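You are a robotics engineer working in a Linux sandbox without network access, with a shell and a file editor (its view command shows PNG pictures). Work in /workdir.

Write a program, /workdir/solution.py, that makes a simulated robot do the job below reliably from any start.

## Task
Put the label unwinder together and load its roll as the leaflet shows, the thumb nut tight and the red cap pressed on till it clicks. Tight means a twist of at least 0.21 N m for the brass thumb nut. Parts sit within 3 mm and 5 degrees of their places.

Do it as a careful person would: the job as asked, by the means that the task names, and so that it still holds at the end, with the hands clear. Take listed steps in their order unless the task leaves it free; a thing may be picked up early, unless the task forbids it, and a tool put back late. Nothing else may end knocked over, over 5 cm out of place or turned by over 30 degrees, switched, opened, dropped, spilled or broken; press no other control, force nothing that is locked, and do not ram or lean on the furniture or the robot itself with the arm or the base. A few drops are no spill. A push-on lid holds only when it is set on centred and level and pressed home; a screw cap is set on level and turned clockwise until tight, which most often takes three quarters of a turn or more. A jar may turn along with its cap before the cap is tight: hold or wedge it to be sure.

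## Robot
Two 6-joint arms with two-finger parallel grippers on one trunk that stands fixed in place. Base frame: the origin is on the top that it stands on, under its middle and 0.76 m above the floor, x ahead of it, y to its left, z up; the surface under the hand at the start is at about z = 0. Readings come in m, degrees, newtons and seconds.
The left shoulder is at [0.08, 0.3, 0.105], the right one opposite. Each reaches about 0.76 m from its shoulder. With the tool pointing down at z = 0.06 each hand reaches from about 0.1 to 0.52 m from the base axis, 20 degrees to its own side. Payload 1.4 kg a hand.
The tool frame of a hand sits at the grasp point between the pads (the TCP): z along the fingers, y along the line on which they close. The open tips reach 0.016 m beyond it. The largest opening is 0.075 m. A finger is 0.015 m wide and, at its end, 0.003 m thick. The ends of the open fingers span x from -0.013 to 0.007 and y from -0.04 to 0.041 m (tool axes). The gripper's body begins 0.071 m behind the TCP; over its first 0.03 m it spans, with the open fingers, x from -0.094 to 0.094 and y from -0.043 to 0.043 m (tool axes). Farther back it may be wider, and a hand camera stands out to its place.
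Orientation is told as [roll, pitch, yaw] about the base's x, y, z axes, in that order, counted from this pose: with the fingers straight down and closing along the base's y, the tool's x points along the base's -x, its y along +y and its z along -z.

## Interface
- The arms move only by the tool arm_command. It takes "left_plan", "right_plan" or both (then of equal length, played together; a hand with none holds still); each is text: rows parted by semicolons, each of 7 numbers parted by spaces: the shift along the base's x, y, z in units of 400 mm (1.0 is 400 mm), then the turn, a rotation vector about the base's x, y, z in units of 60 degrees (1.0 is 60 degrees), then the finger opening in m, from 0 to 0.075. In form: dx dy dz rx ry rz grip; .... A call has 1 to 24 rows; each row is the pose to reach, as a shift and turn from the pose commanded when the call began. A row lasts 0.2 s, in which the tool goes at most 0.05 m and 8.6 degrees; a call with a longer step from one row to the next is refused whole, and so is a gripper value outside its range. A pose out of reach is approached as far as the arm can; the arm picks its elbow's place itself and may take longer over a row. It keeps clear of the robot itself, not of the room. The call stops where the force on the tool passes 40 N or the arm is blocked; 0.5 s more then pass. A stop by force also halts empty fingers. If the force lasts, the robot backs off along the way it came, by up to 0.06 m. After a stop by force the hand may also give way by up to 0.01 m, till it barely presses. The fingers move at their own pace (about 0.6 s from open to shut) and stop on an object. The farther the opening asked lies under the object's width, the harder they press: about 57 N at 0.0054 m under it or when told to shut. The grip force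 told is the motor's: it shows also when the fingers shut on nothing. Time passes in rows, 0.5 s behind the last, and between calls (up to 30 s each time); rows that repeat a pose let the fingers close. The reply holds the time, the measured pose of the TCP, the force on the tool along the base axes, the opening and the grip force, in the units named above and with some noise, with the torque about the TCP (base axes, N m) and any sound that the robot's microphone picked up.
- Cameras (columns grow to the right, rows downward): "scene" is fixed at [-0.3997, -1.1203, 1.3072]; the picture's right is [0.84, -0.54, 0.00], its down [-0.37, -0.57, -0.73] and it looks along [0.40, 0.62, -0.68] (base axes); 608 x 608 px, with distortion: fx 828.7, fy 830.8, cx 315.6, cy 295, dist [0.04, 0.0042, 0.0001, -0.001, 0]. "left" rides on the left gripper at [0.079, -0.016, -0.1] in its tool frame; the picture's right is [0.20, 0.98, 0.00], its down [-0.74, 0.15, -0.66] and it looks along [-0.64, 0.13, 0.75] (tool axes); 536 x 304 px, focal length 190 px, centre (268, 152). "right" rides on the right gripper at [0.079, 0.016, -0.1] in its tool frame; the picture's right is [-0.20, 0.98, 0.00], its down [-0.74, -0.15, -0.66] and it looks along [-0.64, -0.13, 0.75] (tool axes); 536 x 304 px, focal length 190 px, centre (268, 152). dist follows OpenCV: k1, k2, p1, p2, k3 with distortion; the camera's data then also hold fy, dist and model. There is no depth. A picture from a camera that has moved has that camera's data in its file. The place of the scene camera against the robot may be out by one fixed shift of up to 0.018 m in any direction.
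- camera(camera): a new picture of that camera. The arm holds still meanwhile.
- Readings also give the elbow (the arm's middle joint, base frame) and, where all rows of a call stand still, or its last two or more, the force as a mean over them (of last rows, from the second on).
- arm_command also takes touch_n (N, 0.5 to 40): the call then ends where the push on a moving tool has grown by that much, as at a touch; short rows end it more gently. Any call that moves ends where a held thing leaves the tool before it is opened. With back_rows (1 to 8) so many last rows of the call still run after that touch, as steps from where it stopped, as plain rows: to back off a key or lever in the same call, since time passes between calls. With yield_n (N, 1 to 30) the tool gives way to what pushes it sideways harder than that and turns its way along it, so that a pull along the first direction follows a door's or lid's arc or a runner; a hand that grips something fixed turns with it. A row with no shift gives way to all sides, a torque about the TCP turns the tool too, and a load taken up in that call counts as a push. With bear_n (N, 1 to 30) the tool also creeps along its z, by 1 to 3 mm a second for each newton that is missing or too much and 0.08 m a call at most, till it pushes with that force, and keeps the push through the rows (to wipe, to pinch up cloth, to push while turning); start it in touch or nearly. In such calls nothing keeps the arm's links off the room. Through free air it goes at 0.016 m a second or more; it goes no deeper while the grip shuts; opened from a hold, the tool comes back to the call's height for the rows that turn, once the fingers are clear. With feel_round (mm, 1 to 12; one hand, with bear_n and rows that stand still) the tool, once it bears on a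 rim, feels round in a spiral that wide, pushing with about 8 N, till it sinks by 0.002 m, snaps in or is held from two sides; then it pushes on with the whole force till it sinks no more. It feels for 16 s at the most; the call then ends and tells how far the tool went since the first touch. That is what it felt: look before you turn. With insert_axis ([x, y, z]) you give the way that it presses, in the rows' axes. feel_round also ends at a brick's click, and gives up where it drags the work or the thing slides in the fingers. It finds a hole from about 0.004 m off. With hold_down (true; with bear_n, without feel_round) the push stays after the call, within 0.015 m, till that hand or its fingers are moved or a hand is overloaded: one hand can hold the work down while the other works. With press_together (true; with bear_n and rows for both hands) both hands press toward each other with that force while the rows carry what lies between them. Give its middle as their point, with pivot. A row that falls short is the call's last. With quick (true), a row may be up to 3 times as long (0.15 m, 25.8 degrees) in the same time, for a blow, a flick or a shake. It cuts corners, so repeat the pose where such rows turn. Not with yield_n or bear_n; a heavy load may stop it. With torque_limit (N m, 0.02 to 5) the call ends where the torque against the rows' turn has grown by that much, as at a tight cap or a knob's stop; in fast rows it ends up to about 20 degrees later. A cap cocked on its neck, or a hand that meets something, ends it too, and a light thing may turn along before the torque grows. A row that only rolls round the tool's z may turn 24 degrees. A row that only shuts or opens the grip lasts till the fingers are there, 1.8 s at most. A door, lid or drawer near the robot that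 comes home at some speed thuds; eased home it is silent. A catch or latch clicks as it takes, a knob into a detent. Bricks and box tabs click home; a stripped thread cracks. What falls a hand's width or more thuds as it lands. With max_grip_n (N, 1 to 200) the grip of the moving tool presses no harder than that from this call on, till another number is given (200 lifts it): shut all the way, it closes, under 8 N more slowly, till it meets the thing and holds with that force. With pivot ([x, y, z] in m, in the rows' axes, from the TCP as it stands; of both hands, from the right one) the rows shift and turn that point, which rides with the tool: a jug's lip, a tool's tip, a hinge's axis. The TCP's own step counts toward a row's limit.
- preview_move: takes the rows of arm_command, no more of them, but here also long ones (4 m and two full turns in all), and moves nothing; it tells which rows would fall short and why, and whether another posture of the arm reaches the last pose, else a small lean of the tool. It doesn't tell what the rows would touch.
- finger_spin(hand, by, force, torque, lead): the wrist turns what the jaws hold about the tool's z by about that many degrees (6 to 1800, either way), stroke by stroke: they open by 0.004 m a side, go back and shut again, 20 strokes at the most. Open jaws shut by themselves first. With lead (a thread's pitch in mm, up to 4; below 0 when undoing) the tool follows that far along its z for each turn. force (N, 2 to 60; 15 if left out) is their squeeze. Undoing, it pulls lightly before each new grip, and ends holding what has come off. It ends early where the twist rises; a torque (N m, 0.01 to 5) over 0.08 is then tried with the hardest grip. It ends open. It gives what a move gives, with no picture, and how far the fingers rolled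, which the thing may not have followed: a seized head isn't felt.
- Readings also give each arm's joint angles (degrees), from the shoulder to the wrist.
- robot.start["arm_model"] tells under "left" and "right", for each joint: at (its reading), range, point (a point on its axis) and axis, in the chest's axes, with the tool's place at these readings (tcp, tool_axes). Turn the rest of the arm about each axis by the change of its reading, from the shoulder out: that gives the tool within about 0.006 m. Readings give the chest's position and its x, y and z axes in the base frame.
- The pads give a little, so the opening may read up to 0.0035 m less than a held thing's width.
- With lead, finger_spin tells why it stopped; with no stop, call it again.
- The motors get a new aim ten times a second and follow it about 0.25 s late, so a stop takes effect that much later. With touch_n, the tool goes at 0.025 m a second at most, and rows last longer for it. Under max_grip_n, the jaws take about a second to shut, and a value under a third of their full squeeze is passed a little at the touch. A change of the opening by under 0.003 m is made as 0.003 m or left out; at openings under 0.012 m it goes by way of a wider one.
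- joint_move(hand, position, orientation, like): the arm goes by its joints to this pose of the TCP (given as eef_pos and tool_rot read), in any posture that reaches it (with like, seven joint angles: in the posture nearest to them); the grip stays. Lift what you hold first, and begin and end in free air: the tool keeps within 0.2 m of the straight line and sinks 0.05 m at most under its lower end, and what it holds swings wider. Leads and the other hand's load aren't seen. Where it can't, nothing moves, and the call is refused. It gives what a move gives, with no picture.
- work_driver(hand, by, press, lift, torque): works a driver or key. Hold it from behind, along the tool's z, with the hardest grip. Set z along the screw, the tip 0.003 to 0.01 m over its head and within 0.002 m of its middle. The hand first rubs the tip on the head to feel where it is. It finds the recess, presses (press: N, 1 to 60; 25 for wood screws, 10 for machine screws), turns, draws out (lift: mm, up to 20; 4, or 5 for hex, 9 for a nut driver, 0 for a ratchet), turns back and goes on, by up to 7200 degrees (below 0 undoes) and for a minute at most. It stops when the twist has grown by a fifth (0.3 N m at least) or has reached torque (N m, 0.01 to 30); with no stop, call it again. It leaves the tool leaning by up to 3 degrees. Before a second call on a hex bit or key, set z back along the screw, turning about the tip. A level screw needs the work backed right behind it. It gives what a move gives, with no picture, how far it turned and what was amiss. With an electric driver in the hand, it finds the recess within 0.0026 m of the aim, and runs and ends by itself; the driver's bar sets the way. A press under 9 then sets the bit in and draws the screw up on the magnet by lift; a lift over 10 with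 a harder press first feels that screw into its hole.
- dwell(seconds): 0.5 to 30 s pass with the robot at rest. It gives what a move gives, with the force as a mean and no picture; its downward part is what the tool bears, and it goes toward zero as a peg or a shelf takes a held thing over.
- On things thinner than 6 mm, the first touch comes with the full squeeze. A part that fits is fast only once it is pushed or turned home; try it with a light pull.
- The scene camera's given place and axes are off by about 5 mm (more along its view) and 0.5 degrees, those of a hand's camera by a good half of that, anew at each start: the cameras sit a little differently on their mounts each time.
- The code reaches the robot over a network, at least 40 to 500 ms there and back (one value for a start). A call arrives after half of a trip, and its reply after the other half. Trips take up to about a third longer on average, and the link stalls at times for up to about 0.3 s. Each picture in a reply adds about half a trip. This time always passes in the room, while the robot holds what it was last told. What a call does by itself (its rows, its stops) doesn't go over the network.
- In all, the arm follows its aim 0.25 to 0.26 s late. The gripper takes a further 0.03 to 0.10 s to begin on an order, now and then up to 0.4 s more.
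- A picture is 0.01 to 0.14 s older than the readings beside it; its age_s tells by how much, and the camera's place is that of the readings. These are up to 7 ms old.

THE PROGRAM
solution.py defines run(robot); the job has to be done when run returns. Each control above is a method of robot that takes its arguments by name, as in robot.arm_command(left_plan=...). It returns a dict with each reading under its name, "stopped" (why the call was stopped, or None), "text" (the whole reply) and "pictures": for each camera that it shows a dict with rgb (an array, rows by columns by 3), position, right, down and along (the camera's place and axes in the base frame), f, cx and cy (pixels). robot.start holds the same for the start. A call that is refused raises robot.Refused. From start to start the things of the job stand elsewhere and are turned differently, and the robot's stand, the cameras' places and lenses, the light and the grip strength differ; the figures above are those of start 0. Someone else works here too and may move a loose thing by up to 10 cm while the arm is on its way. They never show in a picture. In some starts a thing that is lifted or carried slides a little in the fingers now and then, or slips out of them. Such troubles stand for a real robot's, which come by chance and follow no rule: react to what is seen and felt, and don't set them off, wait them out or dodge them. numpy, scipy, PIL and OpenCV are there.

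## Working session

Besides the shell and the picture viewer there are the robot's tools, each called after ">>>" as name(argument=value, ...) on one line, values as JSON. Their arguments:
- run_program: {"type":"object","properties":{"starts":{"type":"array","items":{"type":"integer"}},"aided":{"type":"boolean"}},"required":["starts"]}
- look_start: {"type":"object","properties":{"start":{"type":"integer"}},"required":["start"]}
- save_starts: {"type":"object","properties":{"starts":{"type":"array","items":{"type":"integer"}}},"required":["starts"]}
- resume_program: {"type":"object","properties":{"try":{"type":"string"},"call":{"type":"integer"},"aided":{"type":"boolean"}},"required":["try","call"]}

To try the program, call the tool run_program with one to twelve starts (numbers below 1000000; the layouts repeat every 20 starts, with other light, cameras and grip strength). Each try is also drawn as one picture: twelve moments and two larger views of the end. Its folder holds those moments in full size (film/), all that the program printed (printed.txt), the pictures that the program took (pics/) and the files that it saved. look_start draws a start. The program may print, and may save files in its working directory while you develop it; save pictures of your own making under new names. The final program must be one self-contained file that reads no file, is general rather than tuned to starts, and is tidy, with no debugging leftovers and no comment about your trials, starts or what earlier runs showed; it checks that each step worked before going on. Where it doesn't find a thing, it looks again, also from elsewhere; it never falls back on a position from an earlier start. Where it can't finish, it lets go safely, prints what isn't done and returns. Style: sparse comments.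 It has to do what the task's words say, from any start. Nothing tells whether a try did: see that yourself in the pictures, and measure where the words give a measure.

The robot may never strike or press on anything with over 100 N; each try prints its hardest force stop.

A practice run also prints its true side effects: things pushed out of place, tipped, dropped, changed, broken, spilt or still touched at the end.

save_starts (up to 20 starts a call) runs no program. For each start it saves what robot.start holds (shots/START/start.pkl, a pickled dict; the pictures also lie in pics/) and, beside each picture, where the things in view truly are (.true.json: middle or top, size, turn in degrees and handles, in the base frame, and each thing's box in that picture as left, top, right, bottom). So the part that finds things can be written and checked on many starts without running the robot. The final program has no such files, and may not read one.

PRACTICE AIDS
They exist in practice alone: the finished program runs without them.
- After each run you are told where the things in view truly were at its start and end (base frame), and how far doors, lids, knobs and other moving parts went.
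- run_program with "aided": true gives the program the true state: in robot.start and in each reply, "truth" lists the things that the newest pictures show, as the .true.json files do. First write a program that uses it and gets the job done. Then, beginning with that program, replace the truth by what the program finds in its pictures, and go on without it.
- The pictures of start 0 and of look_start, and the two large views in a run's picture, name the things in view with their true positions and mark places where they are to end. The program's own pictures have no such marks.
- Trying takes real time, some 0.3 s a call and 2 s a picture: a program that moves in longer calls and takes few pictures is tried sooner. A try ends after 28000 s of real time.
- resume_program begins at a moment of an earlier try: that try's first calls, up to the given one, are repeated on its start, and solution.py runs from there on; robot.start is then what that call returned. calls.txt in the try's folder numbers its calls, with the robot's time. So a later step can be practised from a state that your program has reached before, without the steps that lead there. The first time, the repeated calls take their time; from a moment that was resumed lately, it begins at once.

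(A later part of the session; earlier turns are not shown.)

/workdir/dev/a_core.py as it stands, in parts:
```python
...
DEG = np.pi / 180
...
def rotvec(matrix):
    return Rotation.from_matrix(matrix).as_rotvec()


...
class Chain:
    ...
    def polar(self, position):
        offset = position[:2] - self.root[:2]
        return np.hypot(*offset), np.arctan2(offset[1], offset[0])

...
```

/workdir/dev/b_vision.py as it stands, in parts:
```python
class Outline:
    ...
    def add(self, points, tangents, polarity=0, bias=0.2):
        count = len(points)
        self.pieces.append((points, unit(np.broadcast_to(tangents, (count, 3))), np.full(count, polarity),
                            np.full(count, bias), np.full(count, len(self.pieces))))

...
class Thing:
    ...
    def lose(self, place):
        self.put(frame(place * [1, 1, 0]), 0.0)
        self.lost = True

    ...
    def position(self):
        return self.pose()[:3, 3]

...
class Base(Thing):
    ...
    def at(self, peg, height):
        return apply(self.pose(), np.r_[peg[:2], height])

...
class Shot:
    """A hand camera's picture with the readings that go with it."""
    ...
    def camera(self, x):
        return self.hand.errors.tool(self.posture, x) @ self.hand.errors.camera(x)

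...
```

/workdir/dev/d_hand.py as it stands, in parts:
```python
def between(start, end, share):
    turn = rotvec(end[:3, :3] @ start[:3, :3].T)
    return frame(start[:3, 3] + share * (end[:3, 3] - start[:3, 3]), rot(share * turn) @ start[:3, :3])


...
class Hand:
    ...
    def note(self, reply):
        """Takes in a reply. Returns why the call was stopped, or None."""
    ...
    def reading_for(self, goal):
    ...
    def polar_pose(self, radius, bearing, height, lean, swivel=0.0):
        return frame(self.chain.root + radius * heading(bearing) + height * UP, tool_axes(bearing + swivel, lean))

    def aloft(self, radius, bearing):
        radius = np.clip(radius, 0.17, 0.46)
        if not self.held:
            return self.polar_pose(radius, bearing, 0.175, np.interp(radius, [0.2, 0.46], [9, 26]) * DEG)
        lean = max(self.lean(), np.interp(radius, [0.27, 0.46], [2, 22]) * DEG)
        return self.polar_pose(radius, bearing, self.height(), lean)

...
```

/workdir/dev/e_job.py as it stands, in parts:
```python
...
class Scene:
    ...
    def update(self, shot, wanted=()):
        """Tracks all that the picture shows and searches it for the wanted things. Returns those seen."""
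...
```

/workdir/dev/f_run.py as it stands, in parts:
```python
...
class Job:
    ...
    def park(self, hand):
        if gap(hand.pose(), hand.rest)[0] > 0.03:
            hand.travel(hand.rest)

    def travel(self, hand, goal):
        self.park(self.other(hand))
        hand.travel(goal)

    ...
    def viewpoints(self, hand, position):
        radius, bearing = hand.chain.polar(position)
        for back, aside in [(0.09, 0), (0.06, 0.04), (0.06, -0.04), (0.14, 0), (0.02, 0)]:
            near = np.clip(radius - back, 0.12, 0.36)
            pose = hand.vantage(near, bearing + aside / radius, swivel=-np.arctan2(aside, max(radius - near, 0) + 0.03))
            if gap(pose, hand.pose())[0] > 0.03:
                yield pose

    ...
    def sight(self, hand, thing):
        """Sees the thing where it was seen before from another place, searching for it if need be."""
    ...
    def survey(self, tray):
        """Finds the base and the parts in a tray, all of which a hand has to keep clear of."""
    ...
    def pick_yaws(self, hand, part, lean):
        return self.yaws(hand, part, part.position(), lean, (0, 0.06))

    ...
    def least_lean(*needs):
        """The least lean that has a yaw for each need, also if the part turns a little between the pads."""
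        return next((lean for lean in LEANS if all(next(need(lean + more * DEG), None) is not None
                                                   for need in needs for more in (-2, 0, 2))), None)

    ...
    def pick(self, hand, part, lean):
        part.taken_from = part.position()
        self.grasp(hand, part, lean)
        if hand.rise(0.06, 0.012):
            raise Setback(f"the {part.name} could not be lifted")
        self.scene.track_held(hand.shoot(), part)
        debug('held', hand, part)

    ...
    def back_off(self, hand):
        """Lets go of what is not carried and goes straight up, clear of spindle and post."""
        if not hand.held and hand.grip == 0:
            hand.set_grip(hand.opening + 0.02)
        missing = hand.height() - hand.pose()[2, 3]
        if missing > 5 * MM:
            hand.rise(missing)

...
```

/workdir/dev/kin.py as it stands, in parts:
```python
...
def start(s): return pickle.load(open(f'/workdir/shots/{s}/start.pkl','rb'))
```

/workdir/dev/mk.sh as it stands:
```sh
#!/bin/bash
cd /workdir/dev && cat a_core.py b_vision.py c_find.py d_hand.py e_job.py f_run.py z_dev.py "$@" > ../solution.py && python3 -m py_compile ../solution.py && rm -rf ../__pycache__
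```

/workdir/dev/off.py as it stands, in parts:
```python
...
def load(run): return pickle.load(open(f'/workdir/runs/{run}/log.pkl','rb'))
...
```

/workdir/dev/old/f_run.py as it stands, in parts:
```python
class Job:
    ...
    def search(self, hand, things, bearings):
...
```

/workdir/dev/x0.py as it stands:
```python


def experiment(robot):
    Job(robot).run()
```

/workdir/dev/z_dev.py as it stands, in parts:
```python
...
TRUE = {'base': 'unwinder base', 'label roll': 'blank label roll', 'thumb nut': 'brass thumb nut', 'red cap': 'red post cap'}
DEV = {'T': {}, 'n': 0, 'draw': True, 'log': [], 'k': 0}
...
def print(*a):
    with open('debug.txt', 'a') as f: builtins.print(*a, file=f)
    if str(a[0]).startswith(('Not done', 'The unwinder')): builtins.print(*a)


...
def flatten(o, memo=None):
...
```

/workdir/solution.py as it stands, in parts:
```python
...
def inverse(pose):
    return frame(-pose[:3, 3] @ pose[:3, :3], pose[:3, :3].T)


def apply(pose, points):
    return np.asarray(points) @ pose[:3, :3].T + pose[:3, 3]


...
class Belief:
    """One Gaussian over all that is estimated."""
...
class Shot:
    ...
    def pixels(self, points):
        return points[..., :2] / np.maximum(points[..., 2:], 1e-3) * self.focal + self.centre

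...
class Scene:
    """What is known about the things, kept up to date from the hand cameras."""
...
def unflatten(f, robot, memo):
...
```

View /tmp/v.png

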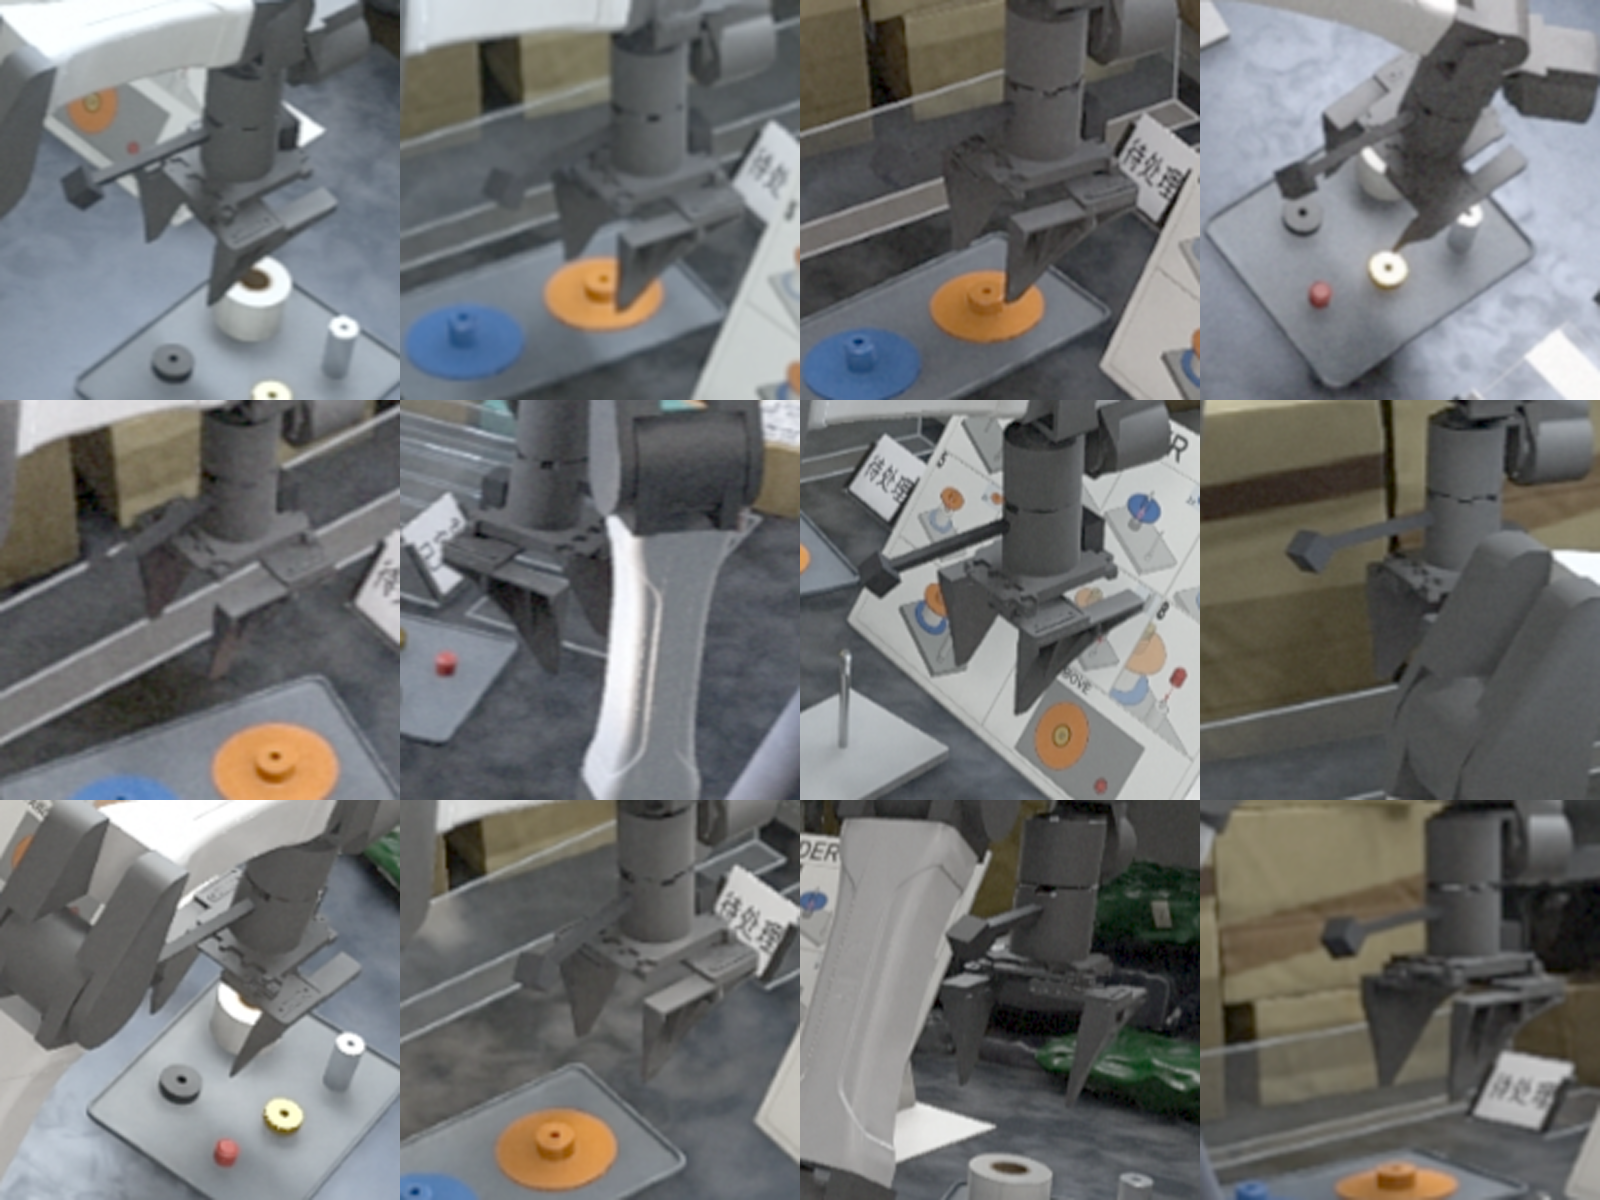

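```bash
cd /workdir && cat runs/0{17,18,19,20}_start*/debug.txt 2>/dev/null | grep "slipped" | sort | uniq -c; python3 - <<'E'
import json,glob,pickle,re
f=sorted(glob.glob('/workdir/shots/0/**/*.true.json',recursive=True))
seen=set()
for g in f:
    d=json.load(open(g)); d=d if isinstance(d,list) else next(v for v in d.values() if isinstance(v,list))
    for t in d:
        if t['name'] not in seen: seen.add(t['name']); print(t['name'], t.get('size'))
p=glob.glob('/workdir/runs/*/prev.pkl'); print(p)
radii,out=pickle.load(open(p[-1],'rb')); print(out[0][3][:900]); print(out[40][:3], out[40][3][:700])
E
```

```text
      2 Setback: the blue hub flange slipped out of the fingers.
      3 Setback: the guide roller slipped out of the fingers.
      3 Setback: the label roll slipped out of the fingers.
      1 Setback: the orange top flange slipped out of the fingers.
      2 Setback: the thumb nut slipped out of the fingers.
unwinder base [0.2, 0.12, 0.107]
brake collar [0.034, 0.032, 0.012]
blue hub flange [0.096, 0.096, 0.026]
blank label roll [0.058, 0.058, 0.042]
orange top flange [0.096, 0.096, 0.017]
guide roller [0.022, 0.021, 0.05]
brass thumb nut [0.029, 0.029, 0.016]
red post cap [0.018, 0.018, 0.016]
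unwinder parts tray [0.18, 0.22, 0.019]
flange tray [0.16, 0.28, 0.009]
status card [0.09, 0.068, 0.001]
done sign stand [0.104, 0.176, 0.052]
in-progress sign stand [0.104, 0.176, 0.052]
left end divider [0.045, 0.56, 0.09]
['/workdir/runs/016_start12/prev.pkl']
right hand would fall short: row 10, 11, 12, 13, 14, 15, 16, 17, 18, 19, 20, 21, 22, 23 (row 10: the arm would meet the robot's body; short by 0.005 m and 0.0 degrees; no clear posture reaches the last pose from here)
(0.08, 0, -60) right hand would fall short: row 17, 18, 19, 20, 21, 22, 23 (row 17: the arm would meet the robot's body; short by 0.006 m and 0.0 degrees; no clear posture reaches the last pose from here)
```

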